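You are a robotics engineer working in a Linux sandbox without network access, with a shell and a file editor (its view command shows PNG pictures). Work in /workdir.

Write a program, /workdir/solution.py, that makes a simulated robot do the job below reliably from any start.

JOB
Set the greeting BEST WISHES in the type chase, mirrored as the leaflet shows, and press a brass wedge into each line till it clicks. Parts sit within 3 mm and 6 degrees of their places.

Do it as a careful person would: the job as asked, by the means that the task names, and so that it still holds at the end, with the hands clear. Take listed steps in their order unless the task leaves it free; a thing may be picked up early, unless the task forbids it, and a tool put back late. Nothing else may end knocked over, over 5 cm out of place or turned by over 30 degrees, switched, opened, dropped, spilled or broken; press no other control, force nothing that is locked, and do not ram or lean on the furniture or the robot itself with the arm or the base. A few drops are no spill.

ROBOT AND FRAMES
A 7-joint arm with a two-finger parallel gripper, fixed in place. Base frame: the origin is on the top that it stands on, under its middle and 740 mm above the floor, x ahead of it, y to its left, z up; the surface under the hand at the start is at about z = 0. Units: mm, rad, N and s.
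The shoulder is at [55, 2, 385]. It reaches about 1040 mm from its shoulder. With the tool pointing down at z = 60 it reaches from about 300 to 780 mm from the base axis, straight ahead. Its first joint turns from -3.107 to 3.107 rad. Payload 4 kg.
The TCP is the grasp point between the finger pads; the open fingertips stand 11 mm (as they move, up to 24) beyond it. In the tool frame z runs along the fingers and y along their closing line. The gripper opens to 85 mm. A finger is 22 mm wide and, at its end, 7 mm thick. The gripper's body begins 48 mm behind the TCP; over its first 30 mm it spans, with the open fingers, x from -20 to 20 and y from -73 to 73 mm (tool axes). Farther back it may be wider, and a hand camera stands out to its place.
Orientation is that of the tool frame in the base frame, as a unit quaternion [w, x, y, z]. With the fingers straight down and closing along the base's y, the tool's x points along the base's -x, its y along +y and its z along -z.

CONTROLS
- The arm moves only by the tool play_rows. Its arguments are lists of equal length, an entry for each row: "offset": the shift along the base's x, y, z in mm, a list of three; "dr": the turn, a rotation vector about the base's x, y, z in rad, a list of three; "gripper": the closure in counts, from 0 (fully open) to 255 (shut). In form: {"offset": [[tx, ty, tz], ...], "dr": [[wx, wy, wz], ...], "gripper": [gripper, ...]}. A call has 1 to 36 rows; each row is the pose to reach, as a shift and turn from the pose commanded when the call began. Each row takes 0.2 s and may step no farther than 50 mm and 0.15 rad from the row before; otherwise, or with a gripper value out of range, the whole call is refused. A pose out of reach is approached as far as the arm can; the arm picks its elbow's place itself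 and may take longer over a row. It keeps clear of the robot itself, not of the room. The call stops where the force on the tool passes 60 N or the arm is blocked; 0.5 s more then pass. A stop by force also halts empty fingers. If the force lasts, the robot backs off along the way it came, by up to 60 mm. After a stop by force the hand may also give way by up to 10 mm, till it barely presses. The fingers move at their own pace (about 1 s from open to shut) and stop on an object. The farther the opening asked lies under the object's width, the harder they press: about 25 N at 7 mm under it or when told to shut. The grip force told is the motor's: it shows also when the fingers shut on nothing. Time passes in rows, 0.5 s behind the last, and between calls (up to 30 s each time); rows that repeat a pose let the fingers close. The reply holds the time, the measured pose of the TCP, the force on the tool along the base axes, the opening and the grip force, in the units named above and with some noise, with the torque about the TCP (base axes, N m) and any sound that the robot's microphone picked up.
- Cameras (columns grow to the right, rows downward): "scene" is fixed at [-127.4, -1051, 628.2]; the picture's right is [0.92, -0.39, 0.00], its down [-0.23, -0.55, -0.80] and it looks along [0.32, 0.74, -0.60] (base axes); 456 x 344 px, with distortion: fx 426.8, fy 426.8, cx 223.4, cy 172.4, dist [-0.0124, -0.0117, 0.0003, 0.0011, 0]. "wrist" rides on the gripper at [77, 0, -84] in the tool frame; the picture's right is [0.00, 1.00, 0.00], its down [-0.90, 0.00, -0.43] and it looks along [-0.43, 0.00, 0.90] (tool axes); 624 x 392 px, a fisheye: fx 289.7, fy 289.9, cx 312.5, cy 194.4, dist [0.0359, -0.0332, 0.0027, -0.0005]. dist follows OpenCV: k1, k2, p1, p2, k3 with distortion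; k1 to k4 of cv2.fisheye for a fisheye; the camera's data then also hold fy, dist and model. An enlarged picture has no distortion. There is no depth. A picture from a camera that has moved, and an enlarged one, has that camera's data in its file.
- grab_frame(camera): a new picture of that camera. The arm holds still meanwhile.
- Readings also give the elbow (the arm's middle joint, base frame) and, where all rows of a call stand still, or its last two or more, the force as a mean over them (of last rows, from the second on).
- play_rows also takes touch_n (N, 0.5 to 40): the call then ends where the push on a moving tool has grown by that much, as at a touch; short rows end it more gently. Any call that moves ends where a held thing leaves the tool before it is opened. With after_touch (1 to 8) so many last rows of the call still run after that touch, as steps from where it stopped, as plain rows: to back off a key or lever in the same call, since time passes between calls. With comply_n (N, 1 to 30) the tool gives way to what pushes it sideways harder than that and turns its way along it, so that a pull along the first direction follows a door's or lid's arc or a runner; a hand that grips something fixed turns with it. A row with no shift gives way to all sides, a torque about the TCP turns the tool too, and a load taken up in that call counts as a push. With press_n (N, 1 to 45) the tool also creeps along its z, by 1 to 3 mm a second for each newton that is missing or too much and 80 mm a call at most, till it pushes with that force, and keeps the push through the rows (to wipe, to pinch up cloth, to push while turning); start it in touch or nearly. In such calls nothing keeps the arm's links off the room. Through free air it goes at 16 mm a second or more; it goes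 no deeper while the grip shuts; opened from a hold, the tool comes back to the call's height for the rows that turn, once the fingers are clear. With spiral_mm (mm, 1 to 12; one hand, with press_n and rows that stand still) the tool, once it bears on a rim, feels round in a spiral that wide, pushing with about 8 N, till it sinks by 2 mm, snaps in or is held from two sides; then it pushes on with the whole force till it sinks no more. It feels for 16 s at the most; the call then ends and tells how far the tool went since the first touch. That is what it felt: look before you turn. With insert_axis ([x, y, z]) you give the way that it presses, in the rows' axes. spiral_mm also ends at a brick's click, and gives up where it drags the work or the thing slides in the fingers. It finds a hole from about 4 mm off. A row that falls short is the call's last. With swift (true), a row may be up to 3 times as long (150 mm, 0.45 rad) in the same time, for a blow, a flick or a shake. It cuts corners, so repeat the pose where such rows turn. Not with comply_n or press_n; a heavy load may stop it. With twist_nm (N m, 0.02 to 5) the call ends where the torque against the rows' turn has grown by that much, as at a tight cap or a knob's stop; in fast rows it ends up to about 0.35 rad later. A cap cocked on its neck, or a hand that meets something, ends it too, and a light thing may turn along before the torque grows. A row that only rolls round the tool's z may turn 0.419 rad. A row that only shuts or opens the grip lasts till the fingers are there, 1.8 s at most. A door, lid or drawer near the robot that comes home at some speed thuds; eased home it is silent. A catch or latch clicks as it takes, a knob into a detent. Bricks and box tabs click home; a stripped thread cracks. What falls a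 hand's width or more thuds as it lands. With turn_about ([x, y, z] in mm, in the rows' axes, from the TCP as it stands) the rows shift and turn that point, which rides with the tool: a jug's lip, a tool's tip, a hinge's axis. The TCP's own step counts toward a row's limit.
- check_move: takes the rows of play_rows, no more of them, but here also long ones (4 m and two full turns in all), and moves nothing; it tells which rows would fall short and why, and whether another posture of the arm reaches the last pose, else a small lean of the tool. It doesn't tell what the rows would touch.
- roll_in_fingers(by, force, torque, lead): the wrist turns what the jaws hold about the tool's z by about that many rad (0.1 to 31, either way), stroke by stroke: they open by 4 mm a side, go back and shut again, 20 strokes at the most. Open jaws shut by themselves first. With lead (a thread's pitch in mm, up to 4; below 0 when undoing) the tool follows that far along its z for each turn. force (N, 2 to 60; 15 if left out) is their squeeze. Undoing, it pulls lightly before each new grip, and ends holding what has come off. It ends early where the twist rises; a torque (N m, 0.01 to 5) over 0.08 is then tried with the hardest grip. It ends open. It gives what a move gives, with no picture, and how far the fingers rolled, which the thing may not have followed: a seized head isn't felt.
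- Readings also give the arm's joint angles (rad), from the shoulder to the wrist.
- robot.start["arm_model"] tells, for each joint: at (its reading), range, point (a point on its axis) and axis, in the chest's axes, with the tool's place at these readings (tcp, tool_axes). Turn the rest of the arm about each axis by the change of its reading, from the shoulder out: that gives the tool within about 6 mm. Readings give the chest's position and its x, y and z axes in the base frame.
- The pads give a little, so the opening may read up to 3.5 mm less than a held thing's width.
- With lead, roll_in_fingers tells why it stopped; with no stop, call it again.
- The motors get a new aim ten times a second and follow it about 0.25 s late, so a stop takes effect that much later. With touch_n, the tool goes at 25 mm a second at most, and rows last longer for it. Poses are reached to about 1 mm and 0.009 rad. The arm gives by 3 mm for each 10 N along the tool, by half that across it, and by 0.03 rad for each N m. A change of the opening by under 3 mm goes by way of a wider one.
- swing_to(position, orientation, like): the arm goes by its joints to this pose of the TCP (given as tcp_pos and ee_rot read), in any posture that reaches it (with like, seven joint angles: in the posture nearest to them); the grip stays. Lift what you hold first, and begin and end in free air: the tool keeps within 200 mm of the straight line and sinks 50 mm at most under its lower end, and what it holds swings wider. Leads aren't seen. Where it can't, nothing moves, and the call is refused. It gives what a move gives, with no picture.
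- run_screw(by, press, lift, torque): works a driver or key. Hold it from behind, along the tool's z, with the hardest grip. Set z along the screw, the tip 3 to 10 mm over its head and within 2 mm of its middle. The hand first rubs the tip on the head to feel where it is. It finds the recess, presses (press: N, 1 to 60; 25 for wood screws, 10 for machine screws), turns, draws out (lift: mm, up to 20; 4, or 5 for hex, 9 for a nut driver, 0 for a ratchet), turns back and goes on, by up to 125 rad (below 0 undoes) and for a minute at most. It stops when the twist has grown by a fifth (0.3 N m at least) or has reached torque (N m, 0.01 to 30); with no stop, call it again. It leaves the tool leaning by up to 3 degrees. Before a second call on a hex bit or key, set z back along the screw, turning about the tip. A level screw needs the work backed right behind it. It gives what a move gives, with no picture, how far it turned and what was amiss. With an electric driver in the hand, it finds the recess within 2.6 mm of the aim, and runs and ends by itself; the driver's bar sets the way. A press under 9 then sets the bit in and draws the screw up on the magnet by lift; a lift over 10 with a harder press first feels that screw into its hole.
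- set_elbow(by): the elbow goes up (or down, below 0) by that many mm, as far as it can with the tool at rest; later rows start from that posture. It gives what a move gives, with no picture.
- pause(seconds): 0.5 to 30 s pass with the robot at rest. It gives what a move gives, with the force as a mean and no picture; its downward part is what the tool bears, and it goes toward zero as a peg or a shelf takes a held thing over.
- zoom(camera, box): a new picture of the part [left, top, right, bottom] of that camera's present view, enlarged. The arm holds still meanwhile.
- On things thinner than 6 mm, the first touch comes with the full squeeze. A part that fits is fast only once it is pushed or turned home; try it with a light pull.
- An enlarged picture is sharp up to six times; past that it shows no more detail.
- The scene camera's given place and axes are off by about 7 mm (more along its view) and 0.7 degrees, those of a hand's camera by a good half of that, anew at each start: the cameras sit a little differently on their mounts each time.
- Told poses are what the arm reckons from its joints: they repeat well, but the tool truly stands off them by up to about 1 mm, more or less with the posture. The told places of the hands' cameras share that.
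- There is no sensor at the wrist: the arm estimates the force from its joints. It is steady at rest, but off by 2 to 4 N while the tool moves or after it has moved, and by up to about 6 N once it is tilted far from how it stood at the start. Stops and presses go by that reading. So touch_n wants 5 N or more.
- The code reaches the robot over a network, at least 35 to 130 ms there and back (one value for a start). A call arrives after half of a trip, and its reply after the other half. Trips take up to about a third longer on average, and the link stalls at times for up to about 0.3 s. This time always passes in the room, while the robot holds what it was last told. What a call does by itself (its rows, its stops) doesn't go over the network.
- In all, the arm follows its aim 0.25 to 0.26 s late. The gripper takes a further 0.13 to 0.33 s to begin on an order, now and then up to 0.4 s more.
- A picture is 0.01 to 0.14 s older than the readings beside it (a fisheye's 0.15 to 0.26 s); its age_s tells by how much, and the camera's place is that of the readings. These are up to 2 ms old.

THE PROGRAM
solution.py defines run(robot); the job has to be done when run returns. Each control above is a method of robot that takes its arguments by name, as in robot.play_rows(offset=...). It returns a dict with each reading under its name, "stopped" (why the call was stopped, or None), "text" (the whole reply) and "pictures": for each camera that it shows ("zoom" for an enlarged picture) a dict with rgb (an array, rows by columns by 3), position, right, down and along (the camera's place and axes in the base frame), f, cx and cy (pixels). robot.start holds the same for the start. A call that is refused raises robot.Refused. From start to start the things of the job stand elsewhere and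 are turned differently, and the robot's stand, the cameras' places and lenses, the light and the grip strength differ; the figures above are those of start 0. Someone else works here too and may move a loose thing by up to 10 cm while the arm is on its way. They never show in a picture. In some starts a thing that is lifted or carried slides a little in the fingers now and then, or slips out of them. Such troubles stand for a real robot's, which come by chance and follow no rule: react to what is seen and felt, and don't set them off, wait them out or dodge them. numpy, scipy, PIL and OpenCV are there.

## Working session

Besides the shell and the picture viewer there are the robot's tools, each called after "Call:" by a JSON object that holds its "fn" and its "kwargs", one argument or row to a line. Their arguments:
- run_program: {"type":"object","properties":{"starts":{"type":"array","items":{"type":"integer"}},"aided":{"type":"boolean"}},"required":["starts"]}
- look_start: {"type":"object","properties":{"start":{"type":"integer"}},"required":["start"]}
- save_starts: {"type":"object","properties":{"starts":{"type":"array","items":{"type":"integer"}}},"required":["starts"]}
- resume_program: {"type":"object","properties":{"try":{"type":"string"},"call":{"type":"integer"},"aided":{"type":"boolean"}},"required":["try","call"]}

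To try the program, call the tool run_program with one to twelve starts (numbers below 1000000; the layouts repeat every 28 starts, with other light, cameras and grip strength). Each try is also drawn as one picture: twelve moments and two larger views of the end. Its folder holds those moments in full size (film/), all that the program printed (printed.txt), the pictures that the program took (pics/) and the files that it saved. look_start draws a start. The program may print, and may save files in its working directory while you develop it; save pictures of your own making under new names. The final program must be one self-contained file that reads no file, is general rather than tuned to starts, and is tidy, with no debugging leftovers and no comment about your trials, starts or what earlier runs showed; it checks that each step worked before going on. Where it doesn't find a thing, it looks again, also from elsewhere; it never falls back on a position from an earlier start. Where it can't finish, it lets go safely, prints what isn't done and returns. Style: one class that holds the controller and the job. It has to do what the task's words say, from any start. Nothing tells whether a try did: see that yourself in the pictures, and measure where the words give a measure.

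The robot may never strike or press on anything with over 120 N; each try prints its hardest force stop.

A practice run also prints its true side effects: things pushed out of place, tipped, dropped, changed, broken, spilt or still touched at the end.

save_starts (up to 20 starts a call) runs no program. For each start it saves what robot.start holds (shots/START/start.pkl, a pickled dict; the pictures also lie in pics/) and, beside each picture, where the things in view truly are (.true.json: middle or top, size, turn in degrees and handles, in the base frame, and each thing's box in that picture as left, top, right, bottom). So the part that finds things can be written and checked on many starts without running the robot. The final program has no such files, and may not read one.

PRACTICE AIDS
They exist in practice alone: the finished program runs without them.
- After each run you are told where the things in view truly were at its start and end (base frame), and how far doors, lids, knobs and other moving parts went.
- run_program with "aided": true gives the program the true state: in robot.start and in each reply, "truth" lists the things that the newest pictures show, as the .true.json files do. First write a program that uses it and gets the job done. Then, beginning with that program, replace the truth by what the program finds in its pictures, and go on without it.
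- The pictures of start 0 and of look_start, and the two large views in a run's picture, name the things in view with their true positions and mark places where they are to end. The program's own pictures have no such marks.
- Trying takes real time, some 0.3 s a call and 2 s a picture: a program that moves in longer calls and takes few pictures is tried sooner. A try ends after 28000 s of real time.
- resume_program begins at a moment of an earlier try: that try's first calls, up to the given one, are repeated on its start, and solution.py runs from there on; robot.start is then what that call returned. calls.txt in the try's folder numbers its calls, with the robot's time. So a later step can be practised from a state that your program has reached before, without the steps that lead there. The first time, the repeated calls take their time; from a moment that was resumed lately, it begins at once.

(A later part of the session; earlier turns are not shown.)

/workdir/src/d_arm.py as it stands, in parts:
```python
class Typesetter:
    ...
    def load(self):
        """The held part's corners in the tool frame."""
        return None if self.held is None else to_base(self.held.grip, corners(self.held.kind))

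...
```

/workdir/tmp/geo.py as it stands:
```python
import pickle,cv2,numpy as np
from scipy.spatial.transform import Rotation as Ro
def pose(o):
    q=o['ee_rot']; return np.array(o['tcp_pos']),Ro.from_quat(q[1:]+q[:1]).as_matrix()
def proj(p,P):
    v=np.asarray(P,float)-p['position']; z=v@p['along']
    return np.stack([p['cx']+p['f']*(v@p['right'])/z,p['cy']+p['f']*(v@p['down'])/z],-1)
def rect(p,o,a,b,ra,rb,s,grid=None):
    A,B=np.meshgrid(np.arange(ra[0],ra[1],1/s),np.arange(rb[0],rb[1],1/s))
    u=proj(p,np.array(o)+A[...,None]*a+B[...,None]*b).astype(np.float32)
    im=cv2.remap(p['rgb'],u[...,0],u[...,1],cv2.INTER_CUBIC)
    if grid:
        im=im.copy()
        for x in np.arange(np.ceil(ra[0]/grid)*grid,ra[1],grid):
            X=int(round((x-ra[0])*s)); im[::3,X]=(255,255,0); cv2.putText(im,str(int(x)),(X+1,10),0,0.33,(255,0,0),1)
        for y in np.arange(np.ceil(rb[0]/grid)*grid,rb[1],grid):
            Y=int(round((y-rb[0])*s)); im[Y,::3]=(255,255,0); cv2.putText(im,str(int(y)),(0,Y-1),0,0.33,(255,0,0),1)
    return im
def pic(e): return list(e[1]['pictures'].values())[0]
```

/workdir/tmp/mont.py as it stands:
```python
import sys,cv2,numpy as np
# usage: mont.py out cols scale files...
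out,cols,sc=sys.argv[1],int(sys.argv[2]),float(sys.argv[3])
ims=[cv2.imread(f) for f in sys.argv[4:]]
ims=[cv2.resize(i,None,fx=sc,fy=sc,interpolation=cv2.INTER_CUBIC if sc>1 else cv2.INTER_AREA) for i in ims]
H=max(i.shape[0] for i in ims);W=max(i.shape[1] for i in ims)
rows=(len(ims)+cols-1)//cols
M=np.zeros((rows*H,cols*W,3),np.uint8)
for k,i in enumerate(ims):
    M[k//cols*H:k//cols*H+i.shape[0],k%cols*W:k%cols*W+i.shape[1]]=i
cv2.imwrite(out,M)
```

```bash
cd /workdir; cat solution.py; cat tmp/g3.py; echo; cat tmp/g4.py; python3 -c "
import pickle
s=pickle.load(open('shots/0/start.pkl','rb'))
for k,v in s.items():
    if k=='pictures':
        for c,p in v.items(): print(c,{a:(b if a!='rgb' else b.shape) for a,b in p.items()})
    else: print(k,repr(v)[:600])
"; cat shots/0/pics/*scene.true.json | head -c 1500
```

```text
import numpy as np, cv2, pickle, time
from scipy.spatial.transform import Rotation as Ro
def down(yaw,tilt=0):
    c,s=np.cos(yaw),np.sin(yaw)
    R=np.array([[c,s,0],[s,-c,0],[0,0,-1.]])
    return R@Ro.from_rotvec([0,tilt,0]).as_matrix()
def quat(R):
    q=Ro.from_matrix(R).as_quat(); return [float(q[3]),*map(float,q[:3])]
class C:
    def __init__(s,r):
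        s.r=r; s.sync(r.start); s.g=0; s.log=[]; s.o=r.start
    def sync(s,o):
        q=o['ee_rot']; s.p=np.array(o['tcp_pos']); s.R=Ro.from_quat(q[1:]+q[:1]).as_matrix()
    def show(s,n,o):
        s.o=o
        ex={k:v for k,v in o.items() if k not in ('text','time','tcp_pos','ee_rot','ft_force','wrist_torque','grip_width','grasp_force','joint angles','elbow','chest position','chest axes','pictures','truth') and not k.startswith('joints allow') and v is not None}
        print(n,o['time'],o['tcp_pos'],'F',o['ft_force'],'w',o['grip_width'],o['grasp_force'],'q',np.round(o['joint angles'],2).tolist(),ex or '')
    def swing(s,p,R,like):
        o=s.r.swing_to(position=list(map(float,p)),orientation=quat(R),like=list(map(float,like))); s.p=np.array(p,float); s.R=R; s.show('swing',o); return o
    def go(s,p=None,R=None,g=None,step=40,hold=1,**k):
        p=s.p if p is None else p
        R=s.R if R is None else R; g=s.g if g is None else g
        d=np.array(p,float)-s.p; w=Ro.from_matrix(R@s.R.T).as_rotvec()
        n=int(max(1,np.ceil(np.linalg.norm(d)/step),np.ceil(np.linalg.norm(w)/0.13)))
        f=[min(1,(i+1)/n) for i in range(n+hold)]
        o=s.r.play_rows(offset=[(d*t).tolist() for t in f],dr=[(w*t).tolist() for t in f],gripper=[g]*len(f),**k)
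        s.p=np.array(p,float); s.R=R; s.g=g
        s.show('go '+str(np.round(p,1).tolist()),o)
        if o['stopped'] or 'out of reach' in o['text']: s.sync(o)
        return o
    def shot(s,name,box=None,cam='wrist'):
        o=s.r.grab_frame(camera=cam) if box is None else s.r.zoom(camera=cam,box=box)
        s.log.append((name,o,s.o)); pickle.dump(s.log,open('log.pkl','wb')); return o
    def cam_at(s,target,dist,yaw,pitch=0):
        R=down(yaw,np.arcsin(0.43)+pitch)
        al=R@np.array([-0.43,0,0.903])
        return np.array(target)-al*dist-R@np.array([77,0,-84.]),R
def px(c,P,cam='wrist'):
    if cam=='wrist':
        v=c.R.T@(np.array(P,float)-c.p)-[77,0,-84]
        x=np.array([v[1],v@[-0.903,0,-0.43],v@[-0.43,0,0.903]])
        r=np.hypot(x[0],x[1]); th=np.arctan2(r,x[2]); k=[0.0359,-0.0332,0.0027,-0.0005]
        td=th*(1+k[0]*th**2+k[1]*th**4+k[2]*th**6+k[3]*th**8)
        return np.array([312.5,194.4])+289.7*td*x[:2]/max(r,1e-9), 289.7/np.linalg.norm(x)
    s=c.r.start['pictures']['scene']; v=np.array(P,float)-s['position']
    z=v@s['along']; return np.array([s['cx']+s['f']*(v@s['right'])/z,s['cy']+s['f']*(v@s['down'])/z]), s['f']/z
def look(c,name,P,half,cam='wrist'):
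    u,k=px(c,P,cam); h=half*k
    W,H=(624,392) if cam=='wrist' else (456,344)
    b=[int(max(0,u[0]-h)),int(max(0,u[1]-h)),int(min(W,u[0]+h)),int(min(H,u[1]+h))]
    try: return c.shot(name,b,cam)
    except Exception as e: print('no picture',name,b,e)
def wrap(a): return (a+np.pi)%(2*np.pi)-np.pi
def run(robot):
    c=C(robot); T=robot.start['truth']
    things={}
    for t in T: things[(t['name'],tuple(t['centre']))]=t
    things=list(things.values())
    cc=np.array([266.5,-269,0]); cy=np.radians(-176.6); ex=np.array([np.cos(cy),np.sin(cy),0]); ey=np.array([-np.sin(cy),np.cos(cy),0])
    def turn(p,ya):
        # pass by the outward yaw when the short way would cross the base side
        a0=wrap(np.arctan2(c.R[1,0],c.R[0,0])-np.arctan2(c.p[1],c.p[0]-60)); a1=wrap(ya-np.arctan2(p[1],p[0]-60))
        if abs(a0-a1)>2.2:
            m=(c.p+p)/2; c.go(m,down(np.arctan2(m[1],m[0]-60)+(a0+a1)/2))
        c.go(p,down(ya),hold=2)
    c.go([250,-366,200]); x=64.3
    for name,w in (('flower',20),('letter b',19),('letter e',18),('letter s',16),('letter t',20),('flower',20),('brass',14)):
        t=min((t for t in things if t['name'].startswith(name)),key=lambda t:np.linalg.norm(np.array(t['centre'])-[200,-400,0])); things.remove(t)
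        q=np.array(t['centre'],float); z0=t['foot_top_z'][0]; by=np.radians(t['yaw']); out=np.arctan2(q[1],q[0]-60)
        sg=1 if abs(wrap(by-out))<np.pi/2 else -1
        ya=by+(0 if sg>0 else np.pi); bx=np.array([np.cos(by),np.sin(by),0])
        off=min(0,w/2-12); q[2]=z0+11+24
        top=q.copy(); top[2]=z0+22
        turn(q+[0,0,70]+sg*bx*-55,ya)
        if name in('letter b','letter t','brass'):
            robot.set_elbow(by=300)
            c.go(c.p+[0,0,60]); 
            p=c.p.copy(); p[:2]=top[:2]-c.R[:2,0]*77; c.go(p,hold=2); look(c,'top '+name,top,22)
        c.go(q+bx*off+[0,0,50],g=130,hold=2); look(c,'pre '+name,top,40)
        c.go(q+bx*off,step=20); c.go(g=205,hold=0); c.go(c.p+[0,0,45],hold=2); c.shot('hand '+name,[262,190,362,290])
        tgt=cc+ex*(x-w/2+off)+ey*22.4+[0,0,10+11+24]; x-=w+0.1
        back=2 if name!='brass' else 0.8
        turn(tgt-ex*back+[0,0,35],cy+(0 if sg>0 else np.pi)); o=robot.set_elbow(by=300); c.show('elbow',o)
        c.shot('hand2 '+name,[262,190,362,290]); c.shot('chase '+name,[132,40,492,392])
        c.go(tgt-ex*back+[0,0,12],step=20)
        o=c.go(tgt-ex*back+[0,0,-3],step=2,touch_n=10 if name!='brass' else 30)
        if name!='brass':
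            c.go(c.p+[0,0,0.5]); c.go(c.p+ex*(back+0.3),step=1,hold=3)
        c.go(g=165,hold=0); c.go(c.p+[0,0,40],hold=2); c.shot('set '+name,[162,60,462,360])
        print('TRUE',[(t['name'],t['centre'],t['yaw'],t['tilt']) for t in c.log[-1][1]['truth'] if t['name'].startswith((name,'type'))])
    c.go(g=255,hold=0)
    p=cc+ex*(-64.3+7-6)+ey*22.4
    c.go(p+[0,0,70],step=20)
    for f in (8,20,35):
        o=c.go(p+[0,0,42],step=1.5,touch_n=f); print(o['text'])
    c.go(p+[0,0,120],hold=2); c.shot('end',[162,60,462,360]); look(c,'end',cc,100,'scene')
    print('TRUE',[(t['name'],t['centre'],t['yaw'],t['tilt'],t['foot_top_z']) for t in c.log[-1][1]['truth']])
from ba import *
import json
def ld(f):
    p=json.load(open(f+'.json')); p={k:np.array(v) for k,v in p.items()}; p['rgb']=cv2.imread(f+'.png')[...,::-1].copy(); return p
import glob
z24=ld(sorted(glob.glob('/workdir/runs/006_start24/pics/*zoom.json'))[0][:-5])
S={s:pickle.load(open(f'/workdir/shots/{s}/start.pkl','rb'))['pictures']['scene'] for s in (0,11,14,8,18,16)}
obs=[(z24,(0,0,1),(94/.8,157/.8)),(z24,(1,0,1),(234/.8,176/.8)),(z24,(1,1,1),(303/.8,51/.8)),(z24,(1,0,0),(234/.8,197/.8)),(S[11],(1,0,1),(140,148)),(S[11],(0,0,1),(86.8,182)),(S[14],(0,0,1),(937-912,512-344)),(S[14],(1,0,1),(1091-912,507-344)),(S[14],(0,0,0),(937-912,529-344))]
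f=lambda y,i:[y[i[0]],y[2+i[1]],y[4+i[2]]]
r=least_squares(lambda y:np.concatenate([proj(p,f(y,i))-u for p,i,u in obs]),[-100,110,-150,150,70,100]); print(r.x.round(),r.fun.round())
y=r.x; ims=[]
for p,sc in ((z24,1),(S[14],1),(S[8],1),(S[18],1)):
    v=p['rgb'].copy()
    for k in (0,1): cv2.polylines(v,[(proj(p,[f(y,i+(k,)) for i in ((0,0),(1,0),(1,1),(0,1))])*16).astype(np.int32)],True,(255,255,0),1,cv2.LINE_AA,4)
    a=np.linspace(0,6.28,40); cv2.polylines(v,[(proj(p,np.c_[105*np.cos(a),105*np.sin(a),0*a])*16).astype(np.int32)],True,(255,0,0),1,cv2.LINE_AA,4)
    ims.append(v[:344,:400])
top=np.hstack(ims)
# wedge end face, run 5
M=pickle.load(open('/workdir/runs/005_start1/log.pkl','rb')); p=list(M[-1][1]['pictures'].values())[0]
rgb=p['rgb']; cv2.imwrite('w.png',rgb[...,::-1])
U=np.array([[1545,951],[1637,959],[1669,848],[1572,840]])-[1124,562]; U=U/0.9
def cor(y): 
    R=rz(y[2]); return np.array([[-7,-12,21],[7,-12,21],[7,12,21],[-7,12,21]])@R.T+[y[0],y[1],y[3]],R
best=min((least_squares(lambda y:(proj(p,cor(y)[0])-u).ravel(),[589,60,a,0]) for a in (1.85,5.0) for u in (U,U[[1,0,3,2]])),key=lambda r:r.cost); y=best.x; print(y,best.fun.round(1))
R=cor(y)[1]; w=rect(p,np.array([y[0],y[1],y[3]])+R[:,1]*12,R[:,0],np.array([0,0,-1.]),(-12,12),(-24,4),14,2)
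L=pickle.load(open('/workdir/runs/007_start23/log.pkl','rb'))
print(w.shape); bot=np.zeros((w.shape[0],1600,3),np.uint8); bot[:,:w.shape[1]]=w
x=np.load('cal23.npy'); p=pic(L[7]); 
cv2.imwrite('a.png',np.vstack([top,bot])[...,::-1])

from ba import *
import json,glob
def ld(f):
    p=json.load(open(f+'.json')); p={k:np.array(v) for k,v in p.items()}; p['rgb']=cv2.imread(f+'.png')[...,::-1].copy(); return p
z24=ld(sorted(glob.glob('/workdir/runs/006_start24/pics/*zoom.json'))[0][:-5])
S={s:pickle.load(open(f'/workdir/shots/{s}/start.pkl','rb'))['pictures']['scene'] for s in range(28)}
obs=[(z24,(0,0,1),(94/.8,157/.8)),(z24,(1,0,1),(234/.8,176/.8)),(z24,(1,1,1),(303/.8,51/.8)),(z24,(1,0,0),(234/.8,197/.8)),(S[11],(1,0,1),(140,148)),(S[11],(0,0,1),(86.8,182))]
f=lambda y,i:[y[i[0]],y[2+i[1]],y[4+i[2]]]
r=least_squares(lambda y:np.concatenate([proj(p,f(y,i))-u for p,i,u in obs]),[-100,110,-150,150,70,100]); print(r.x.round(),r.fun.round())
y=np.array([-105,115,-115,260,45,80.]); ims=[]
for p in [S[s] for s in (14,8,13,16,10,19,26,4,12,17)]:
    v=cv2.resize(p['rgb'],None,fx=1.7,fy=1.7); v=(255*(v/255)**.7).astype(np.uint8)
    for k in (1,): cv2.polylines(v,[(proj(p,[f(y,i+(k,)) for i in ((0,0),(1,0),(1,1),(0,1))])*16*1.7).astype(np.int32)],True,(255,255,0),1,cv2.LINE_AA,4)
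    c=proj(p,[0,30,80])*1.7; v=cv2.getRectSubPix(v,(320,260),tuple(map(float,c))); ims.append(v)
cv2.imwrite('a.png',np.vstack([np.hstack(ims[:5]),np.hstack(ims[5:])])[...,::-1])
stopped None
text 'time: 0.0\ntcp_pos: [-117.6, -443.8, 307.2]\nee_rot: [0.0, 0.0, 1.0, 0.001]\nft_force: [0.0, 0.0, 0.0]\nwrist_torque: [0.0, 0.0, 0.0]\ngrip_width: 85.2\ngrasp_force: 0.1\njoint angles: [-1.915, 0.487, 0.061, 1.546, -0.031, 1.112, -1.159]\nelbow: [-11.0, -184.0, 757.0]\nchest position: [0.0, 0.3, 384.7]\nchest axes: [[1.0, 0.0004, 0.0], [-0.0004, 1.0, 0.0], [0.0, 0.0, 1.0]]'
time 0.0
tcp_pos [-117.6, -443.8, 307.2]
ee_rot [0.0, 0.0, 1.0, 0.001]
ft_force [0.0, 0.0, 0.0]
wrist_torque [0.0, 0.0, 0.0]
grip_width 85.2
grasp_force 0.1
joint angles [-1.915, 0.487, 0.061, 1.546, -0.031, 1.112, -1.159]
elbow [-11.0, -184.0, 757.0]
chest position [0.0, 0.3, 384.7]
chest axes [[1.0, 0.0004, 0.0], [-0.0004, 1.0, 0.0], [0.0, 0.0, 1.0]]
scene {'position': array([ -127.4, -1051. ,   628.2]), 'right': array([ 0.9194, -0.3934,  0.    ]), 'down': array([-0.2348, -0.5487, -0.8024]), 'along': array([ 0.3157,  0.7377, -0.5968]), 'f': 426.8, 'cx': 223.4, 'cy': 172.4, 'fy': 426.8, 'dist': array([-0.0124, -0.0117,  0.0003,  0.0011,  0.    ]), 'model': 'radial', 'age_s': 0.103, 'rgb': (344, 456, 3)}
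wrist {'position': array([-194.4, -443.9,  391.8]), 'right': array([-6.0e-04,  1.0e+00,  2.9e-03]), 'down': array([ 9.024e-01, -8.000e-04,  4.309e-01]), 'along': array([ 0.4309,  0.0029, -0.9024]), 'f': 289.7, 'cx': 312.5, 'cy': 194.4, 'fy': 289.9, 'dist': array([ 0.0359, -0.0332,  0.0027, -0.0005]), 'model': 'fisheye', 'age_s': 0.17, 'rgb': (392, 624, 3)}
arm_model {'at': [-1.9148, 0.4866, 0.06039, 1.54566, -0.03072, 1.11247, -1.15942], 'range': [[-3.05433, 3.05433], [-2.19911, 2.19911], [-3.05433, 3.05433], [0.03491, 2.53073], [-3.05433, 3.05433], [-2.04204, 2.04204], [-3.05433, 3.05433]], 'point': [[60.0, 0.0, -128.3], [54.9, 1.8, 0.0], [15.8, -88.6, 186.0], [-11.5, -183.7, 371.8], [-80.3, -357.3, 279.0], [-118.1, -444.4, 231.9], [-117.9, -444.1, 64.4]], 'axis': [[0.0, 0.0, 1.0], [0.9414, -0.3372, 0.0], [0.1577, 0.4402, -0.884], [0.9217, -0.3868, -0.0282], [0.3582, 0.8211, 0.4444], [0.9167, -0.3995, -0.0007], [-0.0002, -0.0022, 1.0]], 'slides': [False,
{"time_s": 0.0, "things": [{"name": "type chase", "centre": [98.0, -409.0, 10.0], "size": [169.0, 110.0, 19.0], "yaw": -39.0, "tilt": 0, "foot_top_z": [0.0, 19.0], "box": [157, 183, 249, 238]}, {"name": "flower block", "centre": [259.0, -43.0, 12.0], "size": [20.0, 24.0, 23.0], "yaw": -56.0, "tilt": 0, "foot_top_z": [0.0, 23.0], "box": [206, 110, 217, 121]}, {"name": "letter b block", "centre": [337.0, -476.0, 12.0], "size": [19.0, 24.0, 23.0], "yaw": -105.0, "tilt": 0, "foot_top_z": [0.0, 23.0], "box": [310, 193, 324, 206]}, {"name": "letter e block", "centre": [319.0, -239.0, 16.0], "size": [18.0, 24.0, 23.0], "yaw": 49.0, "tilt": 0, "foot_top_z": [4.0, 27.0], "box": [256, 138, 266, 151]}, {"name": "letter s block", "centre": [244.0, -361.0, 12.0], "size": [16.0, 24.0, 23.0], "yaw": -59.0, "tilt": 0, "foot_top_z": [0.0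, 23.0], "box": [250, 172, 262, 187]}, {"name": "letter t block", "centre": [318.0, -341.0, 12.0], "size": [20.0, 24.0, 23.0], "yaw": -175.0, "tilt": 0, "foot_top_z": [0.0, 23.0], "box": [273, 161, 286, 175]}, {"name": "flower block", "centre": [107.0, -599.0, 12.0], "size": [20.0, 24.0, 23.0], "yaw": -45.0, "tilt": 0, "foot_top_z": [0.0, 23.0], "box": [238, 263, 254, 283]}, {"name": "letter w block", "centre": [310.0, -184.0, 16.0], "size": [29.0, 24.0, 23.0], "yaw": -64.0, "tilt": 0, "foot_top_z": [4.0, 27.0], "box": [242, 129, 256, 142]}, {"name": "letter i block", "centre": [297.0, -484.0, 12.0], "size": [12.0, 24.0, 23.0], "yaw": 171.0, "tilt": 0, "foot_t
```

View /workdir/start0/pics/000_scene.png

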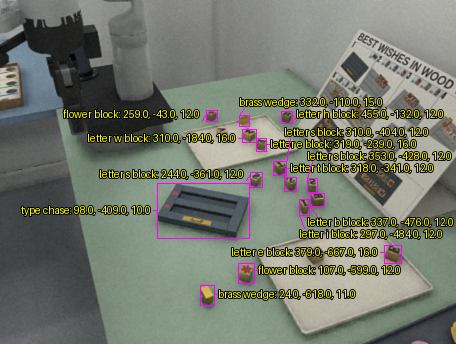

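View /workdir/start0/pics/000_wrist.png

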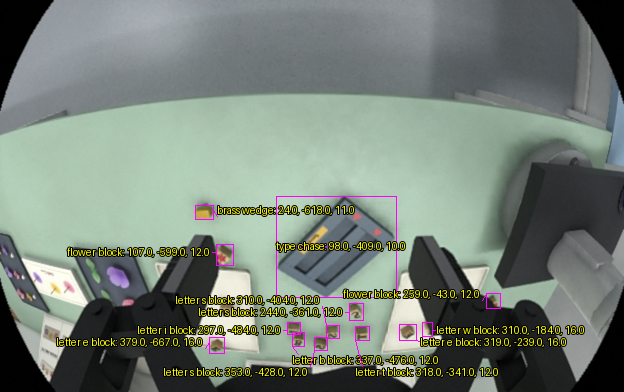

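```bash
cd /workdir; python3 - <<'E'
import pickle,sys
sys.path.insert(0,'tmp')
from geo import *
for r in ('007_start23','008_start23'):
    L=pickle.load(open(f'runs/{r}/log.pkl','rb'))
    for i,e in enumerate(L):
        p=pic(e); print(r,i,e[0],p['rgb'].shape,round(p['f']),round(p['cx']),round(p['cy']),np.round(p['position']).tolist(),np.round(p['along'],2).tolist(),e[2]['grip_width'])
E
python3 tmp/mont.py tmp/a.png 4 0.62 tmp/e03.png tmp/e04.png tmp/e05.png tmp/e06.png tmp/e08.png tmp/e09.png tmp/e10.png tmp/e11.png tmp/e33.png tmp/e34.png tmp/e36.png tmp/e37.png
```

```text
007_start23 0 hand (347, 456, 3) 1131 231 309 [-362.0, -1076.0, 888.0] [0.51, 0.58, -0.64] 85.1
007_start23 1 hand (347, 456, 3) 2115 234 330 [-362.0, -1076.0, 888.0] [0.51, 0.58, -0.64] 35.6
007_start23 2 f150 (624, 624, 3) 546 313 151 [107.0, -535.0, 442.0] [-0.08, -0.09, -0.99] 35.6
007_start23 3 hand (347, 456, 3) 2115 234 330 [-362.0, -1076.0, 888.0] [0.51, 0.58, -0.64] 0.0
007_start23 4 f255 (624, 624, 3) 1272 314 -25 [107.0, -535.0, 442.0] [-0.08, -0.09, -0.99] 0.0
007_start23 5 hand (347, 456, 3) 1131 231 309 [-362.0, -1076.0, 888.0] [0.51, 0.58, -0.64] 84.9
007_start23 6 chase (624, 624, 3) 736 437 302 [254.0, -313.0, 300.0] [-0.04, 0.05, -1.0] 84.9
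007_start23 7 chase (624, 624, 3) 594 313 313 [234.0, -328.0, 240.0] [0.14, 0.26, -0.96] 84.9
007_start23 8 chase (624, 624, 3) 488 313 313 [183.0, -269.0, 201.0] [0.43, 0.0, -0.9] 84.9
007_start23 9 chase (624, 624, 3) 375 313 313 [268.0, -341.0, 174.0] [-0.01, 0.43, -0.9] 84.9
007_start23 10 chase (624, 624, 3) 828 314 313 [289.0, -246.0, 319.0] [-0.07, -0.07, -0.99] 84.9
007_start23 11 chase (624, 624, 3) 560 313 313 [361.0, -269.0, 219.0] [-0.43, 0.0, -0.9] 84.9
007_start23 12 chase (624, 624, 3) 488 313 313 [328.0, -208.0, 201.0] [-0.3, -0.3, -0.9] 84.9
007_start23 13 chase (624, 624, 3) 488 313 313 [267.0, -156.0, 186.0] [0.01, -0.56, -0.83] 84.9
007_start23 14 stand (624, 624, 3) 412 313 118 [315.0, -314.0, 285.0] [-0.31, 0.3, -0.9] 84.9
007_start23 15 letter s block[39.0, -516.0, 12.0]144.0 (624, 624, 3) 2328 316 315 [40.0, -516.0, 324.0] [-0.0, 0.0, -1.0] 84.9
007_start23 16 brass wedge[65.0, -622.0, 11.0]-95.0 (624, 624, 3) 2328 316 315 [66.0, -622.0, 322.0] [-0.0, 0.0, -1.0] 84.9
007_start23 17 letter w block[100.0, -411.0, 12.0]73.0 (624, 624, 3) 2328 316 315 [101.0, -410.0, 324.0] [-0.01, 0.0, -1.0] 84.9
007_start23 18 letter b block[128.0, -309.0, 12.0]-128.0 (624, 624, 3) 2328 316 315 [156.0, -434.0, 296.0] [-0.1, 0.41, -0.91] 84.9
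007_start23 19 letter r block[246.0, -500.0, 16.0]-83.0 (624, 624, 3) 2328 316 315 [248.0, -500.0, 328.0] [-0.01, -0.0, -1.0] 84.9
007_start23 20 letter i block[280.0, -542.0, 16.0]153.0 (624, 624, 3) 2328 316 315 [281.0, -541.0, 328.0] [-0.01, -0.0, -1.0] 84.9
007_start23 21 letter e block[328.0, -584.0, 16.0]-158.0 (624, 624, 3) 2328 316 315 [329.0, -583.0, 328.0] [-0.0, -0.0, -1.0] 84.9
007_start23 22 flower block[377.0, -552.0, 16.0]-59.0 (624, 624, 3) 2328 316 315 [378.0, -552.0, 329.0] [-0.0, -0.0, -1.0] 84.9
007_start23 23 letter s block[426.0, -559.0, 12.0]-176.0 (624, 624, 3) 2328 753 315 [371.0, -559.0, 324.0] [-0.01, 0.0, -1.0] 84.9
007_start23 24 flower block[400.0, -302.0, 12.0]-19.0 (624, 624, 3) 2328 551 316 [370.0, -302.0, 324.0] [-0.01, 0.0, -1.0] 84.9
007_start23 25 letter s block[272.0, -106.0, 16.0]-17.0 (624, 624, 3) 2328 316 315 [387.0, -164.0, 300.0] [-0.38, 0.19, -0.9] 84.9
007_start23 26 letter h block[389.0, -139.0, 16.0]179.0 (624, 624, 3) 2328 462 315 [371.0, -139.0, 328.0] [-0.0, 0.0, -1.0] 84.9
007_start23 27 brass wedge[442.0, -66.0, 11.0]-76.0 (624, 624, 3) 2328 880 320 [370.0, -66.0, 322.0] [-0.0, 0.0, -1.0] 84.9
007_start23 28 letter t block[502.0, 12.0, 12.0]-80.0 (624, 624, 3) 2328 1351 315 [370.0, 12.0, 324.0] [-0.0, 0.0, -1.0] 84.9
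007_start23 29 letter e block[351.0, 57.0, 12.0]-128.0 (624, 624, 3) 2328 267 543 [446.0, 82.0, 296.0] [-0.42, -0.09, -0.9] 84.9
008_start23 0 pre flower (624, 624, 3) 1240 314 277 [471.0, -327.0, 169.0] [-0.41, 0.14, -0.9] 42.1
008_start23 1 hand flower (624, 624, 3) 1733 315 26 [470.0, -327.0, 165.0] [-0.41, 0.14, -0.9] 16.1
008_start23 2 hand2 flower (624, 624, 3) 1733 315 26 [140.0, -299.0, 164.0] [0.43, 0.02, -0.9] 16.1
008_start23 3 chase flower (624, 624, 3) 356 313 263 [140.0, -299.0, 164.0] [0.43, 0.02, -0.9] 16.1
008_start23 4 set flower (624, 624, 3) 486 313 273 [139.0, -299.0, 167.0] [0.43, 0.03, -0.9] 29.9
008_start23 5 top letter b (624, 624, 3) 2328 316 1443 [127.0, -309.0, 250.0] [0.27, 0.34, -0.9] 29.9
008_start23 6 pre letter b (624, 624, 3) 1242 314 282 [81.0, -368.0, 169.0] [0.27, 0.34, -0.9] 42.1
008_start23 7 hand letter b (624, 624, 3) 1733 315 26 [82.0, -368.0, 165.0] [0.27, 0.34, -0.9] 23.9
008_start23 8 hand2 letter b (624, 624, 3) 1733 315 26 [160.0, -297.0, 164.0] [0.43, 0.03, -0.9] 23.9
008_start23 9 chase letter b (624, 624, 3) 356 313 263 [160.0, -297.0, 164.0] [0.43, 0.03, -0.9] 23.9
008_start23 10 set letter b (624, 624, 3) 486 313 273 [158.0, -298.0, 167.0] [0.43, 0.03, -0.9] 29.9
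008_start23 11 pre letter e (624, 624, 3) 1253 314 242 [402.0, -555.0, 174.0] [-0.4, -0.16, -0.9] 42.1
008_start23 12 hand letter e (624, 624, 3) 1733 315 26 [402.0, -554.0, 168.0] [-0.4, -0.16, -0.9] 23.9
008_start23 13 hand2 letter e (624, 624, 3) 1733 315 26 [334.0, -288.0, 165.0] [-0.43, -0.02, -0.9] 23.9
008_start23 14 chase letter e (624, 624, 3) 356 313 263 [334.0, -288.0, 165.0] [-0.43, -0.02, -0.9] 23.9
008_start23 15 set letter e (624, 624, 3) 486 313 273 [331.0, -288.0, 167.0] [-0.43, -0.03, -0.9] 29.9
008_start23 16 pre letter s (624, 624, 3) 1253 314 235 [105.0, -564.0, 170.0] [-0.35, 0.25, -0.9] 42.1
008_start23 17 hand letter s (624, 624, 3) 1733 315 26 [104.0, -564.0, 165.0] [-0.35, 0.26, -0.9] 23.9
008_start23 18 hand2 letter s (624, 624, 3) 1733 315 26 [352.0, -286.0, 165.0] [-0.43, -0.03, -0.9] 23.9
008_start23 19 chase letter s (624, 624, 3) 356 313 263 [352.0, -286.0, 165.0] [-0.43, -0.03, -0.9] 23.9
008_start23 20 set letter s (624, 624, 3) 486 313 273 [349.0, -286.0, 167.0] [-0.43, -0.03, -0.9] 29.9
008_start23 21 top letter t (624, 624, 3) 2328 316 1443 [501.0, 11.0, 249.0] [-0.07, 0.43, -0.9] 29.9
008_start23 22 pre letter t (624, 624, 3) 1240 314 277 [515.0, -62.0, 169.0] [-0.08, 0.42, -0.9] 42.1
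008_start23 23 hand letter t (624, 624, 3) 1733 315 26 [515.0, -62.0, 165.0] [-0.07, 0.42, -0.9] 23.9
008_start23 24 hand2 letter t (624, 624, 3) 1733 315 26 [215.0, -295.0, 165.0] [0.43, 0.02, -0.9] 23.9
008_start23 25 chase letter t (624, 624, 3) 356 313 263 [215.0, -295.0, 165.0] [0.43, 0.02, -0.9] 23.9
008_start23 26 set letter t (624, 624, 3) 486 313 273 [213.0, -295.0, 171.0] [0.43, 0.02, -0.9] 29.9
008_start23 27 pre flower (624, 624, 3) 1240 314 277 [416.0, -616.0, 173.0] [-0.22, 0.37, -0.9] 42.1
008_start23 28 hand flower (624, 624, 3) 1733 315 26 [415.0, -616.0, 169.0] [-0.22, 0.37, -0.9] 23.9
008_start23 29 hand2 flower (624, 624, 3) 1733 315 26 [235.0, -294.0, 165.0] [0.43, 0.03, -0.9] 23.9
008_start23 30 chase flower (624, 624, 3) 356 313 263 [235.0, -294.0, 165.0] [0.43, 0.03, -0.9] 23.9
008_start23 31 set flower (624, 624, 3) 486 313 273 [232.0, -293.0, 167.0] [0.43, 0.03, -0.9] 29.9
008_start23 32 top brass (624, 624, 3) 2328 316 1443 [65.0, -622.0, 250.0] [0.04, 0.43, -0.9] 29.9
008_start23 33 pre brass (624, 624, 3) 1225 314 300 [59.0, -693.0, 170.0] [0.04, 0.43, -0.9] 42.1
008_start23 34 hand brass (624, 624, 3) 1733 315 26 [58.0, -693.0, 165.0] [0.04, 0.43, -0.9] 23.9
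008_start23 35 hand2 brass (624, 624, 3) 1733 315 26 [253.0, -292.0, 165.0] [0.43, 0.03, -0.9] 23.9
008_start23 36 chase brass (624, 624, 3) 356 313 263 [253.0, -292.0, 165.0] [0.43, 0.03, -0.9] 23.9
008_start23 37 set brass (624, 624, 3) 486 313 273 [253.0, -292.0, 167.0] [0.43, 0.03, -0.9] 29.9
008_start23 38 end (624, 624, 3) 486 313 273 [254.0, -293.0, 204.0] [0.43, 0.03, -0.9] 0.0
008_start23 39 end (347, 456, 3) 2362 329 114 [-362.0, -1076.0, 888.0] [0.51, 0.58, -0.64] 0.0
```

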